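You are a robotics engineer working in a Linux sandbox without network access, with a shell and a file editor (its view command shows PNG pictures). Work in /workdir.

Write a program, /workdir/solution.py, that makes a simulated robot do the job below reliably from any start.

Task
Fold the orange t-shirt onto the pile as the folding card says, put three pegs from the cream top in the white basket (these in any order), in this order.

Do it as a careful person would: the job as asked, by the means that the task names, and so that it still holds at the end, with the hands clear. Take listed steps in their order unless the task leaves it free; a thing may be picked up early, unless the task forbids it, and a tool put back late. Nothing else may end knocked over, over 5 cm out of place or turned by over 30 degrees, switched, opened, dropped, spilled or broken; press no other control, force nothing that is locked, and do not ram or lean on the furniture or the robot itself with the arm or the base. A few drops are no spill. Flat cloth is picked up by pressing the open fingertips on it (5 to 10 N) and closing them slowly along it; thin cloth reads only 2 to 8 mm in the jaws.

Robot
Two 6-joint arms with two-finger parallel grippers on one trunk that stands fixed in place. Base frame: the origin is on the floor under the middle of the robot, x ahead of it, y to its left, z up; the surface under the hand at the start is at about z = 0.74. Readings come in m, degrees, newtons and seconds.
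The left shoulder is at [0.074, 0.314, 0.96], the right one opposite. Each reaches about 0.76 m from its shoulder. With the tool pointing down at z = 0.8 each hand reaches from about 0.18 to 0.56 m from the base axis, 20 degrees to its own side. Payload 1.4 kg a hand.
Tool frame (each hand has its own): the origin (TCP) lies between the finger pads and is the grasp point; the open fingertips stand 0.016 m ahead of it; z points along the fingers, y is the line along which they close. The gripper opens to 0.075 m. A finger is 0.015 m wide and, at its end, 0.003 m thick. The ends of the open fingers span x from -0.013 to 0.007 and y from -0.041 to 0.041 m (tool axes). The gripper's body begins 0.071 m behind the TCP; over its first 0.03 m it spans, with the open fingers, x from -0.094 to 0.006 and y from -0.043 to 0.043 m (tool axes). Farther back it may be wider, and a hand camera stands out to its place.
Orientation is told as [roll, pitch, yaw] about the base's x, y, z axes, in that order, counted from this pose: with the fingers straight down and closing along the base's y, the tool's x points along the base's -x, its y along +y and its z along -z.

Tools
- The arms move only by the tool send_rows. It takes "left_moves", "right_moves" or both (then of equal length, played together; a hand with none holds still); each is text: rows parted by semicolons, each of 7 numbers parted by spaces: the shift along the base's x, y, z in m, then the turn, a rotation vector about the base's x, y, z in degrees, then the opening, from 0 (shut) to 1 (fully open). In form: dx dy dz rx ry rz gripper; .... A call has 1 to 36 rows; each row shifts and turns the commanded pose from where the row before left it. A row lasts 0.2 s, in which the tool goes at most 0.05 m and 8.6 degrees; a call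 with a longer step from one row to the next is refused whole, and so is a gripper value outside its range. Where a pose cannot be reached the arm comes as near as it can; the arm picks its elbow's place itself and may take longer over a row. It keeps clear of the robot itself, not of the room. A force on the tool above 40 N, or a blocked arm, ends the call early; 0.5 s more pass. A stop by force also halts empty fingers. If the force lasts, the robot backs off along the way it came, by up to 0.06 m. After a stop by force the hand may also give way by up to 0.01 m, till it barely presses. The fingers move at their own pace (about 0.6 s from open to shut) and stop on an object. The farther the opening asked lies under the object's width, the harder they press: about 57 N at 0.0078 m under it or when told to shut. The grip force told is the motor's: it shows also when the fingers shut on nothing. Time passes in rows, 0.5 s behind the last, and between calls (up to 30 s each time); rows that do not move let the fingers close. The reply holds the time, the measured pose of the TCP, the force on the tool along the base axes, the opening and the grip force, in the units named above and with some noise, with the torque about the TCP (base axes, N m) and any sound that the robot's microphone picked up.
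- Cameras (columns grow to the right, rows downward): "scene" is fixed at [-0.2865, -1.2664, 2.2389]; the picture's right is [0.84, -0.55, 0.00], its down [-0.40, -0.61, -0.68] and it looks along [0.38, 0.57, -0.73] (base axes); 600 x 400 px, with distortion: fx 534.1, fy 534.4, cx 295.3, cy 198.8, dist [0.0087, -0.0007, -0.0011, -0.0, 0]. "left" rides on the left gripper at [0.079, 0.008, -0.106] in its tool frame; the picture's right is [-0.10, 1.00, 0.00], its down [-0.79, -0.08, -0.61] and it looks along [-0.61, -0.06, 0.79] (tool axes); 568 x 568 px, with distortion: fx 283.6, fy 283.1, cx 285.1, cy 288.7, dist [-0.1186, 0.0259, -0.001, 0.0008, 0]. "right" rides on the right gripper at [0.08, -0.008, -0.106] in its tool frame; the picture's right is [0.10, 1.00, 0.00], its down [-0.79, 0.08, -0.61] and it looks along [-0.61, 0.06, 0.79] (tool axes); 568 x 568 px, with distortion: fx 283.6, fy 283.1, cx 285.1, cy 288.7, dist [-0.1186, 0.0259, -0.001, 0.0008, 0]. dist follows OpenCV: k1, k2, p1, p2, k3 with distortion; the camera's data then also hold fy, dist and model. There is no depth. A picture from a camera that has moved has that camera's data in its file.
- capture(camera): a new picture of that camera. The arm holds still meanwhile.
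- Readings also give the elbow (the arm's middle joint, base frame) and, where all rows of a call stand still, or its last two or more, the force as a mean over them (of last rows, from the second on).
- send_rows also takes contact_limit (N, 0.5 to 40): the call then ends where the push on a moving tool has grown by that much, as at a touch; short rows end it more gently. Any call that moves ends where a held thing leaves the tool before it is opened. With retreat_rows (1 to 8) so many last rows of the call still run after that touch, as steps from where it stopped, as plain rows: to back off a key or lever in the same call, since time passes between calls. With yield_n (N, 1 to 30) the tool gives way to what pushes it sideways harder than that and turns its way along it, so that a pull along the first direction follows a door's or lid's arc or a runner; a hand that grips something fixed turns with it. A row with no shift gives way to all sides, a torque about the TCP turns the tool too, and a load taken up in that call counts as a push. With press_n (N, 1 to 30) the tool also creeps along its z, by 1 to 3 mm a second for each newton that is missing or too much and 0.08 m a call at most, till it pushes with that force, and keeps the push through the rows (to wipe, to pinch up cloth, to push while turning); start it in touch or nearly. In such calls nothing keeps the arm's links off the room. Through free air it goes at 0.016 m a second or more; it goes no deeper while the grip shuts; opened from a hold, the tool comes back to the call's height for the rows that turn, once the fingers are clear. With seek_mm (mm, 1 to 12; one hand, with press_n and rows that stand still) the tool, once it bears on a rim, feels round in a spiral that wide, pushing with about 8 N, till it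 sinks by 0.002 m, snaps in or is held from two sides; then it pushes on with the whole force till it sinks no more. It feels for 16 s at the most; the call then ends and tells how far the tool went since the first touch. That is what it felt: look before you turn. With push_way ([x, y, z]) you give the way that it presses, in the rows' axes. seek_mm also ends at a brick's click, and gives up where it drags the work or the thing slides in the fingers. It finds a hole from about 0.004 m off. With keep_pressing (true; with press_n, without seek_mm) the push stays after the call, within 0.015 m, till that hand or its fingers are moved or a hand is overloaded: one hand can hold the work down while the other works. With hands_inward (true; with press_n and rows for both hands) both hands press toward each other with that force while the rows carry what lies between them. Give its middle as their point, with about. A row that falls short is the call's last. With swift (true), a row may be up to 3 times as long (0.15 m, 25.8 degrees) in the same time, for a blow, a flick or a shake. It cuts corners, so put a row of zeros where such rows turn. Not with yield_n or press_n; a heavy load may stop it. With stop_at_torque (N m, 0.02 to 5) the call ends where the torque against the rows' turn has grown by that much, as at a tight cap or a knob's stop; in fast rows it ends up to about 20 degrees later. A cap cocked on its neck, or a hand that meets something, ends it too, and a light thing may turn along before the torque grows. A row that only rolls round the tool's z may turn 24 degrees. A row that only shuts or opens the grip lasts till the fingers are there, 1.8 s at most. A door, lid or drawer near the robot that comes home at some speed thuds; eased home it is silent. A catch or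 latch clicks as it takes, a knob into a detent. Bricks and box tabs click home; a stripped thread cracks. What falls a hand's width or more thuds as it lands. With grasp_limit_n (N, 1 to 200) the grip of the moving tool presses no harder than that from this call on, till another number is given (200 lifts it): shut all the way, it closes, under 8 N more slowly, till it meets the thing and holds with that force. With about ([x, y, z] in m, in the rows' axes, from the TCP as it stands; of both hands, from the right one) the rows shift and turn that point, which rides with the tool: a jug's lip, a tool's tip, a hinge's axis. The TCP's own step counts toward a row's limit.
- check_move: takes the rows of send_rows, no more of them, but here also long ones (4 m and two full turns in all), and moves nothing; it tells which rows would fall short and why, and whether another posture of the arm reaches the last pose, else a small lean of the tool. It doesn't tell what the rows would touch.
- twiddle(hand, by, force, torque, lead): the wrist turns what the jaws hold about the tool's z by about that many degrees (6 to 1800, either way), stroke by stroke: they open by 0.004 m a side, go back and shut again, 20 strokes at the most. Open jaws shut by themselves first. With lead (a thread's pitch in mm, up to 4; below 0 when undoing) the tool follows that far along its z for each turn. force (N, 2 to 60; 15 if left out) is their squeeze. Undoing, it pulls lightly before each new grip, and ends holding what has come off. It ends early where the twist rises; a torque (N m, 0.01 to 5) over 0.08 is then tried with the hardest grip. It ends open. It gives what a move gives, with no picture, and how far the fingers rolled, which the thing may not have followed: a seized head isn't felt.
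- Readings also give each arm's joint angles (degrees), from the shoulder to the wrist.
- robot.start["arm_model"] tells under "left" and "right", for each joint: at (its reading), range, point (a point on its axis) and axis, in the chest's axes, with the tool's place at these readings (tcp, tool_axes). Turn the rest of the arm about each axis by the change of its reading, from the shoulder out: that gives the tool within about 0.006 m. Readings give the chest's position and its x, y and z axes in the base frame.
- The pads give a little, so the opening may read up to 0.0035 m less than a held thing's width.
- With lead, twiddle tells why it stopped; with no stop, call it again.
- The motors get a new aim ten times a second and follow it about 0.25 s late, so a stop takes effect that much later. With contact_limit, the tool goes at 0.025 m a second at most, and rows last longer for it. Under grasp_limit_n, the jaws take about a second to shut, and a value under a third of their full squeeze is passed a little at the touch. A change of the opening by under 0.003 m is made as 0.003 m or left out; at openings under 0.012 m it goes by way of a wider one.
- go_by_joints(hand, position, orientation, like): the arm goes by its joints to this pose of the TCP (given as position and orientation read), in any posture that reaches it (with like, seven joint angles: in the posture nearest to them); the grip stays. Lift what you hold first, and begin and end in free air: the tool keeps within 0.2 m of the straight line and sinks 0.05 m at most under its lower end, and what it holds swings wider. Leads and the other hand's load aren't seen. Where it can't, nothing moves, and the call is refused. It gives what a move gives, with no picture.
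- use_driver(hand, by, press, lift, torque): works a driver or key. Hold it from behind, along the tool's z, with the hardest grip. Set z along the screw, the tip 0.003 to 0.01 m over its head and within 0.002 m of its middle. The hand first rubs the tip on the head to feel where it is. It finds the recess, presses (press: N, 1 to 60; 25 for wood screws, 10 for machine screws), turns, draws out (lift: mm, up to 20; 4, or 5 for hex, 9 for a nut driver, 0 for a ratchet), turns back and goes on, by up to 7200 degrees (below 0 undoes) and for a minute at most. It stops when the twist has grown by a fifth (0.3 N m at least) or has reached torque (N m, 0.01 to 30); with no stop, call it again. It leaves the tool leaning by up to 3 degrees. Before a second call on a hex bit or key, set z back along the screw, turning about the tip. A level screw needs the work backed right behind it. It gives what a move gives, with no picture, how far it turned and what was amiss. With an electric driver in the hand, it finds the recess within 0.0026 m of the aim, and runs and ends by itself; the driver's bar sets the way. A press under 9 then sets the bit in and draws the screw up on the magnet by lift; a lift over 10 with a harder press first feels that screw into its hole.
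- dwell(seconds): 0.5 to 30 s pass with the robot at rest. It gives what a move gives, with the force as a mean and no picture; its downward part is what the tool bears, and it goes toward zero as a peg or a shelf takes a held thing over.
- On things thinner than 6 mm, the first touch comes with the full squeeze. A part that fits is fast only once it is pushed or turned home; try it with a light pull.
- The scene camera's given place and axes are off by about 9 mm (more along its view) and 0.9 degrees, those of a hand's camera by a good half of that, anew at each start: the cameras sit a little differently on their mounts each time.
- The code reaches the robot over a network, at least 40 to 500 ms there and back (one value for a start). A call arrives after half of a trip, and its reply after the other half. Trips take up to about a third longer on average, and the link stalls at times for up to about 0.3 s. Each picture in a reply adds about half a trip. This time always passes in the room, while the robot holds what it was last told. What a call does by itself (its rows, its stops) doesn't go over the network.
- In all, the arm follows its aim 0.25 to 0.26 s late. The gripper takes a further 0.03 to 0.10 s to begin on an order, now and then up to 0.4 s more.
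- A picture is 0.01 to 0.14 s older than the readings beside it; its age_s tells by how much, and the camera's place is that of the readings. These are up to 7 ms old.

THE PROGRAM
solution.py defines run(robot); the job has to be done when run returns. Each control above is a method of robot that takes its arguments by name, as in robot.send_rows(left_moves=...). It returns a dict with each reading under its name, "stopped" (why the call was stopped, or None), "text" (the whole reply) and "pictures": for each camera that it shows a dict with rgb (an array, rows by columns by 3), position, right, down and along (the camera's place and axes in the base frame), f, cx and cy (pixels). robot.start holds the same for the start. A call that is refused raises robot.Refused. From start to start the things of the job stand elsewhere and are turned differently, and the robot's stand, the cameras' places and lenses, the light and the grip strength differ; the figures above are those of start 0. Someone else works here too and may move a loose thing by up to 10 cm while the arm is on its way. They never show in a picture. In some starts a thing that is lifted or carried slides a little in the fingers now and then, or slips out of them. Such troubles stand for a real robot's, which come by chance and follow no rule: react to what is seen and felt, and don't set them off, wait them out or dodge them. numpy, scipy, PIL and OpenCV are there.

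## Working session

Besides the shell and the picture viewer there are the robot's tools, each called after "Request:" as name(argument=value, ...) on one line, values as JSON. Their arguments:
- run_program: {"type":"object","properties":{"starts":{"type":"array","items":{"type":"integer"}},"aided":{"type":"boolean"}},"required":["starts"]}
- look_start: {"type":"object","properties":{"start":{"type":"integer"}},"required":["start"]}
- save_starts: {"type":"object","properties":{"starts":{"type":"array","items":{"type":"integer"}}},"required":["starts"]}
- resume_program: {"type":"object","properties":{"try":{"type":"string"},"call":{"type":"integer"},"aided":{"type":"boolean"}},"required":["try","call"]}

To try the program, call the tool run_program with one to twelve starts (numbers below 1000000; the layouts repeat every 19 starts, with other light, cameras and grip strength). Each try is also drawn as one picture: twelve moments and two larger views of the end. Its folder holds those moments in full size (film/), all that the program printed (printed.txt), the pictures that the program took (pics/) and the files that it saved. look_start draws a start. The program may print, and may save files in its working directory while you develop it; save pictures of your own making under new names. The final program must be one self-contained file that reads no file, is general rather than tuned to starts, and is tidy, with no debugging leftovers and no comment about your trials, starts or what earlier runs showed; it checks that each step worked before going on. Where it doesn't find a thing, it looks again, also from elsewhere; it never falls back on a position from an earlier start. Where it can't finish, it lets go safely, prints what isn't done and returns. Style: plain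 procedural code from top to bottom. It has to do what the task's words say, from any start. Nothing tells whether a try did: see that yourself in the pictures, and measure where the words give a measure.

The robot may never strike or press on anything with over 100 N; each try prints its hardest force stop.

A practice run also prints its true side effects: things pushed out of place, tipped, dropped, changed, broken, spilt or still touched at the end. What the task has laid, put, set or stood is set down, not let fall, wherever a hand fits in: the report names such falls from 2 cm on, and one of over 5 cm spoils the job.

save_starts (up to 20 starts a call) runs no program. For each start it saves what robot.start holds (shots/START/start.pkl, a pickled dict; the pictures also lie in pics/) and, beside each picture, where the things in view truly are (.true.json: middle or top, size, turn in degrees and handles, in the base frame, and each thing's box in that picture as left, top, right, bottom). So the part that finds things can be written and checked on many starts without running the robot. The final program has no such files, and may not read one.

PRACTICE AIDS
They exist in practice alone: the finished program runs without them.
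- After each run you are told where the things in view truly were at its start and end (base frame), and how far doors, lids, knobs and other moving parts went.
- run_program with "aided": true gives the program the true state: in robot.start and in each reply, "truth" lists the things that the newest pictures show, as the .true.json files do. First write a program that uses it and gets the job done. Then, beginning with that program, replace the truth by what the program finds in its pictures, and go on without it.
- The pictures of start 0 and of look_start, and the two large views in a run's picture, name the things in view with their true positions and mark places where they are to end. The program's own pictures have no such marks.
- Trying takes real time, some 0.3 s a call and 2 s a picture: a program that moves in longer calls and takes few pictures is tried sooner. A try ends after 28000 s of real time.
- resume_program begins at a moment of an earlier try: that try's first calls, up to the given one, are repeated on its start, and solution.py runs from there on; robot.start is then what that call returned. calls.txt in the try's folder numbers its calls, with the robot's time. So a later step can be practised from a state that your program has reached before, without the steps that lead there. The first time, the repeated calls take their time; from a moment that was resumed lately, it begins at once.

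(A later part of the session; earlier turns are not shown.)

```bash
cd /workdir && cat pegs.py dev.py mock.py
```

```text
# ---------------------------------------------------------------- the pegs

def hand_points(tip, axes, opening):
    """Points on the fingers, the gripper's body and its camera."""
    fingers = [[x, side * (opening / 2 + 0.004 + 0.2 * back), -back] for back in np.arange(0, 0.085, 0.012)
               for x in (-0.013 - 0.3 * back, 0.007) for side in (-1, 1)]
    body = [[x, y, -0.087] for x in np.linspace(-0.094, 0.006, 6) for y in (-0.048, 0, 0.048)]
    camera = [[x, y, -0.1] for x in (0.04, 0.06, 0.08, 0.104) for y in (-0.026, 0, 0.026)]
    return tip + np.array(fingers + body + camera) @ axes.T


def boxes_around(job, peg=None):
    """All that stands on the table but this peg, as (frame, half length and half width, top)."""
    basket, (length, width) = job["basket"], BASKET[1] - 0.005
    walls = [(np.r_[to_world(basket, middle), basket[2]], np.array(half), BASKET_RIM) for side in (-1, 1)
             for middle, half in (([side * length, 0], [0.006, width]), ([0, side * width], [length, 0.006]))]
    return (walls + [(job["pile"], PILE[1] + 0.01, PILE_TOP + 0.045)] + [thing + (TABLE + 0.03,) for thing in job["others"]]
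            + [(other, PEG, TABLE + 0.016) for other in job["pegs"] if other is not peg])


def room_for(boxes, points):
    return min(np.c_[np.abs(to_frame(frame, points)) - half, points[:, 2] - top].max(1).min() for frame, half, top in boxes)


def tried_at(job, peg):
    """The tool's axes in the grasps that have failed at this place."""
    return [axes for tip, axes in job["tried"] if np.linalg.norm(tip[:2] - peg[:2]) < 0.04]


def peg_grasp(job, hand, peg):
    """The pose that takes the peg by its sides, keeping off its neighbours and off whatever stands beyond it."""
    boxes, best = boxes_around(job, peg), (np.inf, None)
    far = np.linalg.norm(job["basket"][:2] - job["left"]["base"])
    later_lean = np.clip(4 * (far - 0.52), 0, 0.7) if hand == "left" else 0.0
    outermost = [peg[0] > 0.42, SIDE[hand] * (peg[1] - to_world(job["first"], MIDDLE)[1]) > 0.5]
    ways = [(0.6 * abs(lean - later_lean) + 3 * abs(roll) + 1.2 * abs(skew) + 25 * abs(along), yaw + skew, lean, roll, along)
            for yaw in (peg[2], peg[2] + np.pi) for skew in (0, -0.25, 0.25, -0.5, 0.5) for lean in np.arange(-0.6, 0.71, 0.1)
            for roll in np.arange(-0.3, 0.31, 0.1) for along in (0, -0.015, 0.015)]
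    for cost, yaw, lean, roll, along in sorted(ways):
        tip, axes = at(to_world(peg, [along, 0]), TABLE + 0.001), tool_axes(yaw, lean, roll)
        if cost < best[0] and reaches(job, hand, tip, axes, 0.09) and reaches(job, hand, tip + 0.04 * UP, axes):
            points = hand_points(tip, axes, PEG_OPENING)
            wrist = np.array([tip - 0.182 * axes[:, 2], true_forward(job[hand], inverse(job[hand], tip, axes)[0])[2][3]])
            beyond = [np.maximum((part - tip)[:, :2] * [1, SIDE[hand]] - slack, 0).max(0) for part, slack in ((points, 0.05), (wrist, 0.02))]
            cost += (80 * max(0.0, 0.01 - room_for(boxes, points)) + (15 * beyond[0] + 30 * beyond[1]) @ outermost
                     + sum(max(0.0, 1.5 - 3 * np.linalg.norm(turn_vector(axes @ tried.T))) for tried in tried_at(job, peg)))
            best = min(best, (cost, (tip, axes)), key=lambda pair: pair[0])
    say("peg grasp", hand, peg, best[0])
    if best[1] is None:
        raise Trouble("a peg is out of reach")
    return best[1]


def over(job, hand, tip, axes, height):
    return within_reach(job, hand, at(tip, TABLE + height), axes, 0.8)


def still_there(job, hand, peg):
    """Looks at the peg from where the hand is, notes its place and tells whether it lies about as was thought."""
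    view = look(job, hand)
    keep(view, tag="peg")
    seen = [frame for frame, half in blue_things(view) if 0.018 < half[0] < 0.052 and half[1] < 0.022
            and not in_basket(job, frame) and np.linalg.norm(frame[:2] - peg[:2]) < 0.16]
    if not seen:
        say("peg not seen")
        return False
    found = min(seen, key=lambda frame: np.linalg.norm(frame[:2] - peg[:2]))
    change = np.r_[found[:2] - peg[:2], wrap(found[2] - peg[2], np.pi)]
    say("peg seen", found, change * 1000)
    peg += change
    return np.linalg.norm(change[:2]) < 0.02 and abs(change[2]) < 0.25


def approach_peg(job, hand, peg):
    """Brings the open fingers low over the peg, looking at it on the way; returns the pose that takes it."""
    grip = (PEG_OPENING / FULL_OPEN,)
    for _ in range(4):
        tip, axes = peg_grasp(job, hand, peg)
        if not travel(job, {hand: over(job, hand, tip, axes, 0.11) + grip}):
            job["tried"].append((tip, axes))
        elif still_there(job, hand, peg):
            (tip, axes), before = peg_grasp(job, hand, peg), peg.copy()
            job["tried"].append((tip, axes))
            if (travel(job, {hand: over(job, hand, tip, axes, 0.08) + grip})
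                    and move(job, (0.03, {hand: over(job, hand, tip, axes, 0.04) + grip})) and still_there(job, hand, peg)):
                return tip + at(peg - before, lowest_corner(axes, PEG_OPENING)), axes
            lift_off(job, [hand], 0.07)
    raise Trouble("the hand does not get to a peg")


def pick_peg(job, hand, peg):
    """Takes the peg and lifts it; returns its outline in the tool's axes."""
    feel_down(job, hand, *approach_peg(job, hand, peg), PEG_OPENING / FULL_OPEN)
    tip, axes = job[hand]["goal"]
    if abs(axes[2, 1]) > 0.08:
        play(job, {hand: [(tip - abs(axes[2, 1]) * (PEG_OPENING - opening) * 0.7 * UP, axes, opening / FULL_OPEN)
                          for opening in (0.034, 0.026)]})
    shut(job, [hand], 30)
    tip, axes = true_pose(job, hand)
    say("peg held", job["reply"][hand + "_width"], job["reply"][hand + "_gripper_force"], *miss(job, [hand]))
    if not 0.006 < job["reply"][hand + "_width"] < 0.024:
        raise Trouble("the fingers missed a peg")
    move(job, (0.025, {hand: over(job, hand, tip, axes, 0.04) + (0.0,)}), (FAST, {hand: over(job, hand, tip, axes, 0.11) + (0.0,)}))
    job["pegs"], job["tried"] = [other for other in job["pegs"] if other is not peg], job["tried"][:-1]
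    frame, level = np.r_[tip[:2], bearing(axes[:, 1]) - np.pi / 2], tip[2] - lowest_corner(axes, 2 * PEG[1])
    outline = np.array([at(to_world(frame, [u, v]), level) for u in np.linspace(-PEG[0], PEG[0], 7) for v in (-PEG[1], PEG[1])])
    return (outline - tip) @ axes


def in_basket(job, peg):
    return clearance([(job["basket"], BASKET[1])], peg[None, :2]) < 0


def leaning_to(job, hand, tip, axes):
    """The axes leaned away from the arm's base just enough to reach this place; None if that is not enough."""
    across = np.cross(at(unit(tip[:2] - job[hand]["base"]), 0), UP)
    leaned = (turn(lean * across) @ axes for lean in np.arange(0, 0.91, 0.05))
    return next((axes for axes in leaned if reaches(job, hand, tip, axes, 0.07)), None)


def resting_pose(job, hand, outline, spots, floor):
    """The pose that lets the held peg down most gently at one of the spots, with the hand clear of all else."""
    boxes, best = boxes_around(job), (np.inf, None)
    normal = np.linalg.svd(outline - outline.mean(0))[2][2]
    level = turn(np.arccos(abs(normal[2])) * unit(np.cross(normal * -np.sign(normal[2]), [0, 0, -1])))
    for rank, spot in enumerate(spots):
        for swing in (0, 0.4, -0.4, 0.8, -0.8, 1.2, -1.2, 1.55, -1.55):
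            cost, yaw = 0.0015 * rank + 0.05 * abs(swing), bearing(spot - job[hand]["base"]) + swing
            axes = leaning_to(job, hand, at(spot, floor), tool_axes(yaw) @ level) if cost < best[0] else None
            if axes is None:
                continue
            peg, fingers = at(spot, 0) + outline @ axes.T, hand_points(at(spot, 0), axes, 0.03)
            points = np.vstack([fingers, peg * [1, 1, 0]])
            z = max([floor + 0.001 - peg[:, 2].mean(), TABLE - fingers[:, 2].min()]
                    + [top + 0.003 - np.min(points[np.all(np.abs(to_frame(frame, points)) < half + 0.013, axis=1), 2], initial=1)
                       for frame, half, top in boxes])
            drop = z + peg[:, 2].mean() - floor
            if drop < 0.035:
                best = min(best, (cost + 30 * drop + 8 * np.ptp(peg[:, 2]), (at(spot, z), axes), drop, np.ptp(peg[:, 2])), key=lambda pair: pair[0])
    say("resting", hand, best[0], best[1] and (best[1][0], "drop", round(best[2] * 1000), "tilt", round(best[3] * 1000), "lean", round(np.degrees(np.arccos(-best[1][1][2, 2]))), "yaw", round(np.degrees(bearing(best[1][1][:, 1])) - 90)))
    return best[1]


def check_held(job, hand):
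    if not holding(job, [hand], 0.005):
        raise Trouble("a peg has slipped out of the fingers")


def set_down(job, hand, outline, tip, axes):
    """Lowers the held peg toward this pose till it rests, lets go and rises; returns the peg's frame."""
    check_held(job, hand)
    feel_down(job, hand, tip, axes, 0.0)
    check_held(job, hand)
    play(job, {hand: [job[hand]["goal"] + (grip,) for grip in (0.25, 0.4, 0.4)]})
    say("set down", (true_pose(job, hand)[0] - tip) * 1000)
    move(job, (0.025, {hand: over(job, hand, tip, axes, 0.06) + (0.4,)}), (FAST, {hand: over(job, hand, tip, axes, 0.12) + (0.4,)}))
    job["pegs"].append(np.r_[tip[:2], bearing(axes @ (outline[-1] - outline[1]))])
    return job["pegs"][-1]


def basket_spots(job, hand):
    spots = grid(job["basket"], (-0.06, 0.061), (-0.072, 0.073), 0.012).reshape(-1, 2)
    return sorted(spots, key=lambda spot: np.linalg.norm(spot - job["basket"][:2]) + 0.3 * np.linalg.norm(spot - job[hand]["base"]))


def put_in_basket(job, hand, outline):
    """Takes the held peg over the basket, makes sure that the basket is still there and lays the peg in it."""
    for _ in range(3):
        pose = resting_pose(job, hand, outline, basket_spots(job, hand), BASKET_FLOOR)
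        if pose is None:
            raise Trouble("the basket is out of reach")
        travel(job, {hand: over(job, hand, *pose, 0.12) + (0.0,)})
        check_held(job, hand)
        view = look(job, hand)
        keep(view, tag="basket")
        basket, seen = find_basket(job, [view])
        say("basket seen", basket, seen, (basket - job["basket"]) * 1000)
        if seen < 0.3 or np.linalg.norm(basket[:2] - job["basket"][:2]) < 0.025:
            break
        job["basket"] = basket
    set_down(job, hand, outline, *pose)


def park(job, hands):
    y = to_world(job["first"], MIDDLE)[1]
    travel(job, {hand: within_reach(job, hand, np.array([0.28, y / 2 + SIDE[hand] * 0.32, 0.98]), tool_axes(0.0)) + (1.0,) for hand in hands})


def hand_over(job, outline):
    """Lays the peg that the right hand holds on a free place that the left hand reaches."""
    things = things_on_table(job)
    spots = [np.array([x, y]) for x in np.arange(max(job["edge"] + 0.09, 0.3), 0.48, 0.03) for y in np.arange(-0.12, 0.13, 0.03)]
    spots.sort(key=lambda spot: max(np.linalg.norm(spot - job[hand]["base"]) for hand in HANDS)
               + 5 * max(0.0, 0.11 - clearance(things, spot[None])))
    pose = resting_pose(job, "right", outline, spots[:6], TABLE)
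    if pose is None:
        raise Trouble("there is no free place to hand a peg over")
    travel(job, {"right": over(job, "right", *pose, 0.11) + (0.0,)})
    peg = set_down(job, "right", outline, *pose)
    park(job, ["right"])
    return peg


def bring_peg(job, peg):
    """Brings one peg into the basket, from the right hand to the left by way of the table where need be."""
    if np.linalg.norm(peg[:2] - job["left"]["base"]) > max(0.55, np.linalg.norm(peg[:2] - job["right"]["base"])):
        park(job, ["left"])
        peg = hand_over(job, pick_peg(job, "right", peg))
    put_in_basket(job, "left", pick_peg(job, "left", peg))


def gather_pegs(job):
    """Brings pegs to the basket till three are in it and the pictures show no loose one."""
    laid = 0
    for round_ in range(7):
        stage("pegs")
        views = look_around(job, round_ // 2)
        basket, seen = find_basket(job, views)
        if seen > 0.3:
            job["basket"] = basket
        views.append(look_at(job, "left", job["basket"][:2], 0.0, 0.26))
        job["basket"], seen = find_basket(job, views)
        job["pegs"], job["others"] = find_pegs(views)
        loose = [peg for peg in job["pegs"] if not in_basket(job, peg)]
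        say("ROUND", round_, job["basket"], seen, job["pegs"], len(loose))
        if seen < 0.3:
            continue
        if not loose and max(laid, len(job["pegs"])) >= 3:
            return
        park(job, HANDS)
        for peg in sorted(loose, key=lambda peg: (len(tried_at(job, peg)), -peg[1])):
            try:
                bring_peg(job, peg)
                laid += 1
            except Trouble as trouble:
                print("Trying again:", trouble)
                say("TROUBLE", trouble, traceback.format_exc()[-900:])
                for hand in HANDS:
                    put_down(job, hand, TABLE)
                break
    raise Trouble("not all three pegs are in the basket")


# ================================================================ development only
import os, pickle, time, sys, traceback
np.set_printoptions(precision=4, suppress=True, linewidth=200)
LOG, T0, JOB = [], time.time(), {}
def say(*a):
    with open("say.txt", "a") as f: print(*a, file=f)
class Spy:
    def __init__(self, robot):
        self.robot, self.start, self.n, self.refused = robot, robot.start, 0, robot.Refused
        self.Refused = robot.Refused
        LOG.append(("start", {}, robot.start))
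    def __getattr__(self, name):
        def call(**kw):
            r = getattr(self.robot, name)(**kw); self.n += 1
            LOG.append((name, kw, r))
            if "t" in r:
                extra = [l for l in r["text"].split("\n") if any(w in l for w in ("reach", "sound", "heard", "itself", "left the", "slid"))]
                say(f"  #{self.n} {name} {[k for k in kw if 'moves' not in k]} t={r['t']} wall={time.time()-T0:.0f} stop={r['stopped']}", *[f"| {h[0]} {r[h+'_position']} F{r[h+'_force']} w{r[h+'_width']} {r[h+'_gripper_force']}" for h in HANDS if h + "_moves" in kw], *extra)
            return r
        return call
def start_number():
    return int(os.getcwd().split("start")[-1].split("_")[0])
def truth(name):
    for _, _, r in LOG[::-1]:
        for t in r.get("truth", []):
            if t["name"] == name and "centre" in t: return t
def truth_frame(T):
    c = np.array(T['own_corners'])[:, :2]; o = (c[0] + c[1]) / 2; u = (c[2] + c[3]) / 2 - o
    v = (c[0] - c[1]) + (c[3] - c[2]); u2 = np.array([v[1], -v[0]]); u = u2 * np.sign(u2 @ u)
    return np.r_[o, bearing(u)]
SHOTS, STAGE = [], ["survey"]
def stage(tag): STAGE[0] = tag
def snap(job, tag, *names):
    for n in names: keep(look(job, n), tag=tag)
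def keep(*views, tag=None):
    for v in views: SHOTS.append((tag or STAGE[0], {k: x for k, x in v.items() if k not in ("smooth", "edges", "tint")}))
def miss(job, hands):
    out = []
    for h in hands:
        tip, axes = true_pose(job, h)
        out += [h[0], np.round((tip - job[h]["goal"][0]) * 1000, 1), "rot", np.round(np.degrees(axes.T @ turn_vector(axes @ job[h]["goal"][1].T)), 1)]
    return out
def as_mine(job, t, turn_by=0):
    return np.r_[to_world(job["first"], to_frame(job["true0"], np.array((t.get("centre") or t["top"])[:2]))), wrap(np.radians(t["yaw"] + turn_by) + wrap(job["first"][2] - job["true0"][2]))]
def all_truth(): return [t for _, _, r in LOG for t in r.get("truth", [])]
def true_pile(job):
    T = [t for t in all_truth() if t["name"] == "folded orange t-shirt" and "centre" in t and t["centre"][2] > 0.76]
    return as_mine(job, T[-1], 90) if T and "true0" in job else np.zeros(3)
def true_on_pile():
    A = [t for t in all_truth() if "centre" in t]; P = [t for t in A if t["name"] == "folded orange t-shirt" and t["centre"][2] > .76]; S = [t for t in A if t["name"] == "orange t-shirt"][-1]
    if not P: return None
    f = np.r_[P[-1]["centre"][:2], np.radians(P[-1]["yaw"] + 90)]; C = 1000 * to_frame(f, np.array(S["corners"])); C = C[np.argsort(np.arctan2(C[:, 1], C[:, 0]))]
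    return (1000 * to_frame(f, np.array(S["centre"]))).round().tolist(), round(1000 * bearing(C[1] - C[0] + C[2] - C[3])), round(1000 * (bearing(C[3] - C[0]) - np.pi / 2)), "top", round(1000 * (S["top_z"] - .782))
def true_peg(job, found):
    T = [as_mine(job, t) for t in LOG[-1][2].get("truth", []) if t["name"] == "peg"]
    return min([(found - t)[:2] * 1000 for t in T], key=np.linalg.norm) if T else None
def mark(job, tag, **extra):
    state = {k: v for k, v in job.items() if k not in ("robot", "reply", "opening views")}
    pickle.dump((job["robot"].n, state, extra), open(f"mark_{tag}.pkl", "wb"))
    say("MARK", tag, "call", job["robot"].n)
_run = run
def run(robot):
    try:
        _run(Spy(robot))
    except Exception:
        say(traceback.format_exc()); print(traceback.format_exc()[-300:])
    finally:
        pickle.dump(SHOTS, open("shots.pkl", "wb"))
        pickle.dump([(a, b, {k: v for k, v in c.items() if k != "pictures"}) for a, b, c in LOG], open("log.pkl", "wb"))
def mock_patch(m):
    global track, fold_line, find_shape, blue_things
    fold_line = lambda *a, **k: np.poly1d([0.092])
    track = lambda views, frame, *a, **k: (frame, 100)
    _find = find_shape
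    find_shape = lambda views, votes, outline, *a: (m.pile, 1.0) if outline is PILE else (m.basket, 1.0) if outline is BASKET else _find(views, votes, outline, *a)
    blue_things = lambda view: [(p.copy(), PEG) for p in m.pegs] + m.trays
    global unfolded_parts, print_patches, find_near, within_reach, true_on_pile
    unfolded_parts = lambda *a: {}
    true_on_pile = lambda: 0
    print_patches = lambda view, f, z: np.c_[np.full(6, 0.07 + 0.01 * (z > 0.79)), np.linspace(-0.06, 0.06, 6), [1, 2, 3, 1, 2, 3]]
    find_near = lambda job, views, frame, *a: frame
    _within = within_reach
    def within_reach(job, hand, tip, axes, *a):
        out = _within(job, hand, tip, axes, *a); caller = sys._getframe(1).f_code.co_name; gap = np.linalg.norm(out[0] - tip)
        if gap > 0.005 and caller in ("place", "pose", "fold_over", "half_fold", "hem_grasp", "pat"):
            m.short[STAGE[0], caller, hand] = max(round(gap * 1000), m.short.get((STAGE[0], caller, hand), 0))
        return out
    m.short = {}
    global set_down
    _set = set_down
    def set_down(job, *a):
        p = _set(job, *a); m.pegs[m.last] = p.copy(); return p
    global pick_peg
    _pick = pick_peg
    def pick_peg(job, hand, peg):
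        m.last = int(np.argmin([np.linalg.norm((p - peg)[:2]) for p in m.pegs])); m.width = 0.012; return _pick(job, hand, peg)
# kinematic mock: python3 mock.py startnumber...  (runs solution.py in /tmp/mock_startN)
import sys,os,pickle,copy,importlib.util,shutil
import core as C
from core import *
from lay import things,tframe
class Refused(Exception): pass
class Mock:
    Refused=Refused
    def __init__(s,n):
        s.start=pickle.load(open(f'/workdir/shots/{n%19}/start.pkl','rb')); os.chdir('/workdir'); s.things=things(n%19)
        s.arm={h:make_arm(s.start,h) for h in HANDS}; s.pose={h:read_pose(s.start,h) for h in HANDS}; s.grip={h:1. for h in HANDS}; s.t=0
        s.cam={h:(s.pose[h][1].T@(np.array(p['position'])-s.pose[h][0]), s.pose[h][1].T@np.array([p['right'],p['down'],p['along']]).T) for h in HANDS for p in [s.start['pictures'][h]]}
        s.shirt=[tframe(t) for t in s.things if 'own_corners' in t][0]
        P=[t for t in s.things if 'folded' in t['name'] and t['centre'][2]>.76]
        if not P:
            x,y,a={1:(.443,-.593,-16),2:(.45,-.68,0),5:(.45,-.62,0)}[n%19]; P=[dict(name='folded orange t-shirt',centre=[x,y,.771],size=[.189,.229,.021],yaw=a-90)]; s.things+=P
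        s.pile=np.r_[P[0]['centre'][:2],np.radians(P[0]['yaw']+90)]
        if not any(t['name']=='white basket' for t in s.things):
            x,y,a={1:(.684,.414,77),2:(.717,.04,-107),5:(.76,.244,2),9:(.714,.191,-161),10:(.737,.261,-5),12:(.774,.462,83)}[n%19]; s.things+=[dict(name='white basket',centre=[x,y,.765],size=[.195,.215,.05],yaw=a)]
        fr=lambda t:np.r_[t['centre'][:2],np.radians(t['yaw'])]; s.width=.006
        s.basket=[fr(t) for t in s.things if t['name']=='white basket'][0]; s.pegs=[fr(t) for t in s.things if t['name']=='peg']; s.trays=[(fr(t),np.array(t['size'][:2])/2) for t in s.things if 'tray' in t['name']]
        while len(s.pegs)<3: s.pegs.append(np.array([.27,-.64,1.])); print('made up a peg')
        s.q={h:read_joints(s.start,h) for h in HANDS}; s.start['truth']=s.things
    def ik(s,h,pose):
        a=s.arm[h]; q,room=inverse(a,pose[0]+TIP*pose[1][:,2],pose[1]); q[3]-=WRIST_SAG*np.sin(np.sum((q-SQUARE_ARM)[1:4])); return q,room
    def reply(s,text=''):
        r={'t':round(s.t,1),'stopped':None,'text':text,'pictures':{}}
        for h in HANDS:
            q=np.zeros(7); q[JOINTS]=np.degrees(s.q[h]); p,a=forward(s.arm[h],s.q[h])[:2]
            r.update({h+'_position':list(np.round(p,4)),h+'_orientation':list(Rotation.from_matrix(a@DOWN).as_euler('xyz',degrees=True)),h+'_force':[0,0,max(0,(CLOTH-(p+TIP*a[:,2])[2])/(0.0062*np.linalg.norm(p[:2]-s.arm[h]['base'])))],h+'_width':max(s.width,s.grip[h]*.075),h+'_gripper_force':50,h+'_joint angles':list(q)})
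        return r
    def send_rows(s,**kw):
        text=''
        for h in HANDS:
            if h+'_moves' not in kw: continue
            rows=np.array([[float(x) for x in r.split()] for r in kw[h+'_moves'].split(';')]); assert len(rows)<=36
            for i,r in enumerate(rows):
                assert np.linalg.norm(r[:3])<=.05 and np.linalg.norm(r[3:6])<=8.6 and 0<=r[6]<=1,r
                s.pose[h]=(s.pose[h][0]+r[:3],turn(np.radians(r[3:6]))@s.pose[h][1]); s.grip[h]=r[6]
                q,room=s.ik(h,s.pose[h]); s.q[h]=q
                if room<-0.005: text+=f'\n{h} out of reach row {i} room {room:.3f} q {np.degrees(q).round()}'
        s.t+=.2*len(rows)+.5
        if text: print('  REACH',round(s.t,1),text.split('\n')[1])
        return s.reply(text)
    def capture(s,camera):
        p=dict(s.start['pictures'][camera])
        if camera in HANDS:
            t,a=forward(s.arm[camera],s.q[camera])[:2]; A=a@s.cam[camera][1]; p.update(position=t+a@s.cam[camera][0],right=A[:,0],down=A[:,1],along=A[:,2])
            t,a=true_forward(s.arm[camera],s.q[camera])[:2]; v=dict(p,place=t+a@s.cam[camera][0],axes=a@s.cam[camera][1])
            im=np.full((568,568,3),(170,165,150),np.uint8)
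            P=to_world(s.shirt,np.vstack([np.linspace(a,b,20) for a,b in zip(OUTLINE,np.roll(OUTLINE,-1,0))])); px=project(v,np.c_[P,np.full(len(P),CLOTH)])
            if (px[:,0]>-999).sum()>2: cv2.fillPoly(im,[np.round(px[px[:,0]>-999]*8).astype(np.int32)],(200,120,20),shift=3)
            p['rgb']=im
        return {'pictures':{camera:p},'text':'','stopped':None}
for n in map(int,sys.argv[1:]):
    m=Mock(n); d=f'/tmp/mock_start{n}'; shutil.rmtree(d,ignore_errors=True); os.makedirs(d); os.chdir(d)
    spec=importlib.util.spec_from_file_location('sol','/workdir/solution.py'); M=importlib.util.module_from_spec(spec); spec.loader.exec_module(M)
    if hasattr(M,'mock_patch'): M.mock_patch(m)
    worst={}
    def note(k,v):
        k=(M.STAGE[0],k); worst[k]=min(worst.get(k,9),v)
    def bones(arm,tip,axes):
        tcp,tool,P,D=true_forward(arm,inverse(arm,tip,axes)[0]); chain=[P[2],P[3],tcp-0.166*tool[:,2],tcp-0.08*tool[:,2]]
        return np.vstack([np.linspace(a,b,6) for a,b in zip(chain,chain[1:])]+[tcp+tool@[0.06,0,-0.106],tcp+tool@[-0.06,0,-0.09]])
    BODY=np.vstack([HAND_CORNERS,[[0.1,0,-0.09],[0.079,0.025,-0.09],[0.079,-0.025,-0.09]]])
    def spy(job,paths,_play=M.play,**k):
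        for i in range(len(next(iter(paths.values())))):
            P={h:paths[h][i][:2] if h in paths else job[h]['goal'] for h in HANDS}
            a,b=(bones(job[h],*P[h]) for h in HANDS); note('arms',np.linalg.norm(a[:,None]-b,axis=-1).min()-0.135)
            for h in paths:
                pts=P[h][0]+(BODY-[0,0,TIP])@P[h][1].T; note('table',pts[:,2].min()-TABLE-.01); note('room',inverse(job[h],*P[h])[1]-0.02); note('body',body_gap(job,h,*P[h])+.013)
                for t in m.things:
                    if t['name'] in('white basket','folding card','folded orange t-shirt'):
                        g=np.c_[np.abs(to_frame(np.r_[t['centre'][:2],np.radians(t['yaw'])],pts))-np.array(t['size'][:2])/2,pts[:,2]-t['centre'][2]-t['size'][2]/2]
                        note(t['name'][:8],g.max(1).min())
        return _play(job,paths,**k)
    M.play=spy
    if os.environ.get('PEGS'): M.BASE['cloth']=False
    import time; t0=time.time(); M.run(m); print('start',n,'t',round(m.t,1),'cpu',round(time.time()-t0),{f'{a}.{b}':round(v*1000) for (a,b),v in worst.items() if v<0.004},'SHORT',m.short)
    os.system("grep -hE '^('\"${G:-zzz}\"'|Trouble|TROUBLE|.*Error)' say.txt | cut -c1-170")
```

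```bash
cd /workdir && cat old/xfer_022.py | sed -n 17,140p; cat fin.py; python3 fin.py runs/021_* runs/022_*
```

```text
    return np.array(patches).reshape(-1, 3)


def measure_packet(job, packet):
    """The folded shirt's frame, from the middle of its fold toward its collar, how far out its right edge lies, and its print."""
    views = overview(job, to_world(packet, PACKET_MIDDLE))
    fitted, agreeing = track(views, packet, PACKET, np.array([True, False, True, True]), PACKET_HEIGHTS)
    left, right = (fold_line(views, fitted, side, 0.2, PACKET_HEIGHTS) for side in (1, -1))
    patches = np.vstack([print_patches(view, fitted, TABLE + 0.02) for view in views])
    say("PACKET", fitted, (fitted - packet) * 1000, agreeing, left([0, 0.2]), right([0, 0.2]), len(patches))
    if len(patches) < 4:
        raise Trouble("the t-shirt has not folded with its print on top")
    return fitted, right(PACKET_MIDDLE[0]), patches


def trailing(packet, goal):
    """Frames through which the packet trails, right side first, from the one frame to the other."""
    axle = np.array([PACKET_MIDDLE[0], TRAIL])
    a, b = to_world(packet, axle), to_world(goal, axle)
    span = np.linalg.norm(b - a)
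    points = np.array([a, a + span / 3 * heading(packet[2] - np.pi / 2), b - span / 3 * heading(goal[2] - np.pi / 2), b])
    frames = []
    for share in np.linspace(0, 1, int(span / 0.02) + 2):
        p = points
        while len(p) > 2:
            p = (1 - share) * p[:-1] + share * p[1:]
        angle = bearing(p[1] - p[0]) + np.pi / 2
        frames.append(np.r_[(1 - share) * p[0] + share * p[1] - to_world(np.array([0, 0, angle]), axle), angle])
    return frames


def lining_up_place(job, packet, goal):
    """A place that both hands reach, from which a gentle curve leads onto the pile."""
    home, best = to_world(packet, PACKET_MIDDLE), (np.inf, None)
    points = filled(PACKET)
    for distance in np.arange(0.34, 0.66, 0.03):
        for bend in np.arange(-0.6, 0.61, 0.1):
            middle = to_world(goal, PACKET_MIDDLE) + distance * heading(goal[2] + np.pi / 2 + bend / 2)
            frame = frame_at(middle, goal[2] + bend, PACKET_MIDDLE)
            cost = 0.25 * abs(bend) / distance + 1.5 * np.linalg.norm(middle - home) + 0.5 * abs(wrap(frame[2] - packet[2]))
            if cost < best[0]:
                cost += max(crowding(job, things_on_table(job)[1:], to_world(between, points)) for between in trailing(frame, goal)[:-8:3])
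                cost += strain(job, side_by_side(frame, PACKET_MIDDLE[0], CLOTH))
                best = min(best, (cost, frame), key=lambda pair: pair[0])
    say("lining up", best[0], best[1], (best[1] - packet) * 1000, "bend", wrap(best[1][2] - goal[2]), "distance", np.linalg.norm(best[1][:2] - goal[:2]))
    return best[1]


def line_up(job, packet, goal):
    place = lining_up_place(job, packet, goal)
    slide(job, {hand: ([PACKET_MIDDLE[0], SIDE[hand] * 0.066], packet[2] - SIDE[hand] * np.pi / 2, 0.45) for hand in HANDS},
          frames_between(packet, place, PACKET_MIDDLE), CLOTH + 0.004, 0.06, 0.06)
    return place


def towing_lean(job, spot, packet, goal):
    """How far the fingers have to lean ahead to reach this spot of the packet, here and on the pile."""
    stations = ((packet, CLOTH), (packet, CLOTH + 0.06), (goal, PILE_TOP), (goal, PILE_TOP + 0.06))
    return next((lean for lean in np.arange(0, 0.5, 0.04) if all(
        reaches(job, "right", at(to_world(frame, spot), z), tool_axes(frame[2], lean), 0.07) for frame, z in stations)), 0.5)


def side_grasp(packet, right_edge, lean, attempt):
    """A pinch of all layers at the packet's right edge, where it trails straight behind the hand."""
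    opening = min(VAR["opening"] + 0.006 * attempt, 0.066)
    spot = [VAR["tow u"] + 0.015 * lean, -right_edge - 0.005 + opening / 2]
    axes = rolled(tool_axes(packet[2], lean), heading(packet[2] + np.pi / 2), 0.12)
    return to_world(packet, spot), axes, opening


def look_at_pile(job, height=0.34):
    out = bearing(job["pile"][:2] - job["right"]["base"])
    return look_at(job, "right", job["pile"][:2], out + np.clip(job["pile"][2] - out, -0.35, 0.35), height)


def measure_pile(job, packet):
    """Looks at the pile again. Its edges show the lowest shirt, its print the top one, and its turn is taken between them."""
    for height in (0.34, 0.34, 0.4):
        view = look_at_pile(job, height)
        found, seen = find_shape([view], orange_votes, PILE, range(-45, 46, 5), TABLE + 0.025, to_world(packet, PACKET))
        pile, agreeing = track([view], found, PILE, heights=PILE_HEIGHTS)
        patches = print_patches(view, on_pile(pile), PILE_TOP)
        say("PILE", pile, (pile - job["pile"]) * 1000, agreeing, (pile - true_pile(job)) * 1000, seen, len(patches), len(patches) > 3 and np.polyfit(patches[:, 1], patches[:, 0], 1))
        if len(patches) > 3:
            pile[2] -= 0.6 * np.clip(np.polyfit(patches[:, 1], patches[:, 0], 1)[0], -0.1, 0.1)
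        if seen > 0.4:
            moved, job["pile"] = np.linalg.norm(pile[:2] - job["pile"][:2]), pile
            if moved < 0.04:
                return
    raise Trouble("the pile is not to be seen")


def on_pile(pile):
    """The frame of a packet that lies square on the pile."""
    return np.r_[to_world(pile, [-0.112, 0]), pile[2]]


def tow(job, packet, right_edge):
    """Takes the packet by the middle of its right side, draws it up onto the pile and lays that side down.

    Tells whether the pinch held when it was first lifted; if not, the packet still lies about where it lay.
    """
    hand, lift = "right", VAR["lift"]
    lean = towing_lean(job, [PACKET_MIDDLE[0], 0.02 - right_edge], packet, on_pile(job["pile"]))
    say("tow lean", lean)
    xy, _, opening = pinch(job, {hand: 0.0048}, lambda _, attempt: side_grasp(packet, right_edge, lean, attempt),
                           CLOTH + 0.002, 0.06)[hand]
    spot = to_frame(packet, xy)
    goal = np.r_[to_world(on_pile(job["pile"]), [0, opening / 2 - SPRING_BACK]), job["pile"][2]]

    def pose(frame, short, z, grip=0.0):
        return within_reach(job, hand, at(to_world(frame, spot + [0, short]), z), tool_axes(frame[2], lean), 0.9) + (grip,)

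    frames = trailing(packet, np.r_[to_world(goal, [0, 0.55 * lift]), goal[2]])
    path = [pose(frame, 0, min(TABLE + 0.02 * i, PILE_TOP + lift)) for i, frame in enumerate(frames[1:], 1)]
    carry(job, {hand: path[:3]})
    if not holding(job, [hand], 0.002):
        put_down(job, hand, CLOTH + 0.015)
        return False
    carry(job, {hand: path[3:] + path[-1:]})
    say("towed", *miss(job, [hand]))
    trim(job, [hand], np.array([0.7, 0.7, 0.3]))
    snap(job, "tow", "right")
    start = to_frame(goal, job[hand]["goal"][0])[1] - spot[1]
# fin.py runs... : true end state of the shirt in the top pile shirt's frame (mm)
import pickle,sys,numpy as np
from core import *
np.set_printoptions(precision=0,suppress=True,linewidth=200)
for run in sys.argv[1:]:
    L=pickle.load(open(run+'/log.pkl','rb')); A=[t for _,_,c in L for t in c.get('truth',[]) if 'centre' in t]
    P=[t for t in A if t['name']=='folded orange t-shirt' and t['centre'][2]>.76]; S=[t for t in A if t['name']=='orange t-shirt'][-1]
    if not P: print(run,'no pile'); continue
    f=np.r_[P[-1]['centre'][:2],np.radians(P[-1]['yaw']+90)]; F=lambda p:np.round(1000*to_frame(f,np.array(p))).astype(int).tolist()
    if len(sys.argv)==2: print(S)
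    C=np.array(F(S['corners'])); C=C[np.argsort(np.arctan2(C[:,1],C[:,0]))]
    print(run[-9:],'centre',F(S['centre']),'neck',F(S['neck']),'corners(nr,fr,fl,nl)',C.tolist(),'top',round(1000*(S['top_z']-.782)),'low',round(1000*(min(c[2] for c in S['corners']+S['own_corners'])-.782)),'pile moved',np.round(1000*(np.array(P[-1]['centre'][:2])-P[0]['centre'][:2])),P[-1]['yaw']-P[0]['yaw'])
1_start43 centre [-6, 41] neck [99, 10] corners(nr,fr,fl,nl) [[72, -91], [112, 66], [-26, 194], [-133, 73]] top 29 low -40 pile moved [ 1. -2.] 1.0
1_start45 centre [8, 8] neck [119, -4] corners(nr,fr,fl,nl) [[-90, -75], [91, -94], [121, 87], [-75, 108]] top 37 low -1 pile moved [ 0. -1.] 0.0
1_start47 centre [4, 7] neck [120, -1] corners(nr,fr,fl,nl) [[-76, -96], [103, -94], [114, 101], [-95, 102]] top 39 low 2 pile moved [-1.  0.] -1.0
1_start48 centre [-3, -12] neck [116, -6] corners(nr,fr,fl,nl) [[-98, -110], [108, -103], [99, 94], [-106, 78]] top 34 low 4 pile moved [-2.  5.] 2.0
1_start51 centre [-7, -2] neck [111, -19] corners(nr,fr,fl,nl) [[-77, -105], [99, -97], [81, 97], [-51, 156]] top 36 low -41 pile moved [0. 0.] 0.0
1_start54 centre [-9, -2] neck [101, -14] corners(nr,fr,fl,nl) [[-101, -92], [88, -90], [97, 89], [-113, 85]] top 34 low 0 pile moved [ 0. -1.] 0.0
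2_start21 centre [2, 19] neck [110, 0] corners(nr,fr,fl,nl) [[-105, -73], [93, -80], [101, 132], [-98, 103]] top 36 low -21 pile moved [0. 0.] 0.0
2_start28 centre [-3, -12] neck [109, -15] corners(nr,fr,fl,nl) [[-98, -99], [102, -94], [100, 85], [-108, 75]] top 35 low 3 pile moved [0. 0.] 0.0
2_start32 centre [-9, 28] neck [101, 15] corners(nr,fr,fl,nl) [[-90, -77], [93, -62], [46, 163], [-48, 170]] top 48 low -39 pile moved [0. 0.] 1.0
2_start50 centre [7, 13] neck [110, 1] corners(nr,fr,fl,nl) [[-102, -85], [123, -75], [94, 142], [-99, 92]] top 34 low -36 pile moved [ 0. -1.] 0.0
2_start62 centre [-7, 0] neck [102, 13] corners(nr,fr,fl,nl) [[-90, -94], [124, -39], [68, 124], [-109, 79]] top 38 low -7 pile moved [0. 0.] 0.0
2_start64 centre [-1, 1] neck [109, 6] corners(nr,fr,fl,nl) [[-97, -97], [112, -66], [111, 104], [-113, 89]] top 46 low -1 pile moved [ 0. -1.] 0.0
```

```bash
cd /workdir; cat up.py ctop.py vv.py
```

```text
import sys,pickle,numpy as np
from core import *
np.set_printoptions(precision=0,suppress=True,linewidth=200)
for r in sys.argv[1:]:
    L=pickle.load(open(r+'/log.pkl','rb'))
    try: n0,job,e=pickle.load(open(f'{r}/mark_turned.pkl','rb')); n1=pickle.load(open(f'{r}/mark_half.pkl','rb'))[0]
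    except: continue
    print(r); last=None
    for k in range(n0,n1+1):
        for t in L[k][2].get('truth',[]):
            if t['name']=='orange t-shirt' and 'own_corners' in t and t['own_corners']!=last:
                last=t['own_corners']; C=np.array(t['own_corners']+[t['neck']]); P=to_frame(e['shirt'],to_world(job['first'],to_frame(job['true0'],C)))
                print('  ',k,*[np.r_[p,z-.74]*1000 for p,z in zip(P,C[:,2])])
# ctop.py out cols cell tags runs... : top view centred on the truth of the shirt, for each single view with the tag (tag[:cam[:idx]])
import sys,pickle,os
from core import *
out,nc,cell=sys.argv[1],int(sys.argv[2]),float(sys.argv[3]);T=[]; H=float(os.environ.get('H',.16))
for run in sys.argv[5:]:
    S=pickle.load(open(run+'/shots.pkl','rb'))
    for sp in sys.argv[4].split(','):
        tag,cam,i=(sp.split(':')+['',''])[:3]
        V=[v for t,v in S if t==tag and v['name']!='scene' and (not cam or v['name']==cam)]
        if len(V)<=int(i or 0): T.append(np.zeros((len(np.arange(-H,H,cell)),)*2+(3,),np.uint8)); continue
        v=V[int(i or 0)]; Z=.80 if tag in('done','patted','fixed') else .77 if tag=='pile' else .755
        m={'done':'done','patted':'done','fixed':'done','pile':'done','packet':'half'}.get(tag,tag)
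        try:
            _,_,ex=pickle.load(open(f'{run}/mark_{m}.pkl','rb'))
            f=ex['pile'] if 'pile' in ex else np.r_[to_world(ex['shirt'],[.11,0]),ex['shirt'][2]]
        except FileNotFoundError: f=np.array([.4,0,0])
        G=grid(f,(-H,H),(-H,H),cell); im=np.ascontiguousarray(sample(v,v['rgb'],G,Z)[::-1,::-1])
        n=im.shape[0]; cv2.rectangle(im,(int(n/2-.0945/cell),int(n/2-.1145/cell)),(int(n/2+.0945/cell),int(n/2+.1145/cell)),(0,255,255),1)
        cv2.putText(im,run.split('start')[-1]+' '+tag,(3,13),0,0.45,(0,255,255),1); T.append(im)
while len(T)%nc: T.append(T[0]*0)
cv2.imwrite(out,np.vstack([np.hstack(T[i:i+nc]) for i in range(0,len(T),nc)])[:,:,::-1])
import pickle,sys,cv2,numpy as np
T=[]
for run in sys.argv[3:]:
    S=pickle.load(open(run+'/shots.pkl','rb'))
    for tag in sys.argv[2].split(','):
        V=[v for t,v in S if t==tag]
        im=np.ascontiguousarray(V[-1]['rgb']) if V else np.zeros((568,568,3),np.uint8)
        im=cv2.resize(im,(400,400),interpolation=cv2.INTER_AREA); cv2.putText(im,run.split('start')[-1]+' '+tag,(3,13),0,0.45,(0,255,255),1); T.append(im)
nc=4
while len(T)%nc: T.append(T[0]*0)
cv2.imwrite(sys.argv[1],np.vstack([np.hstack(T[i:i+nc]) for i in range(0,len(T),nc)])[:,:,::-1])
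```

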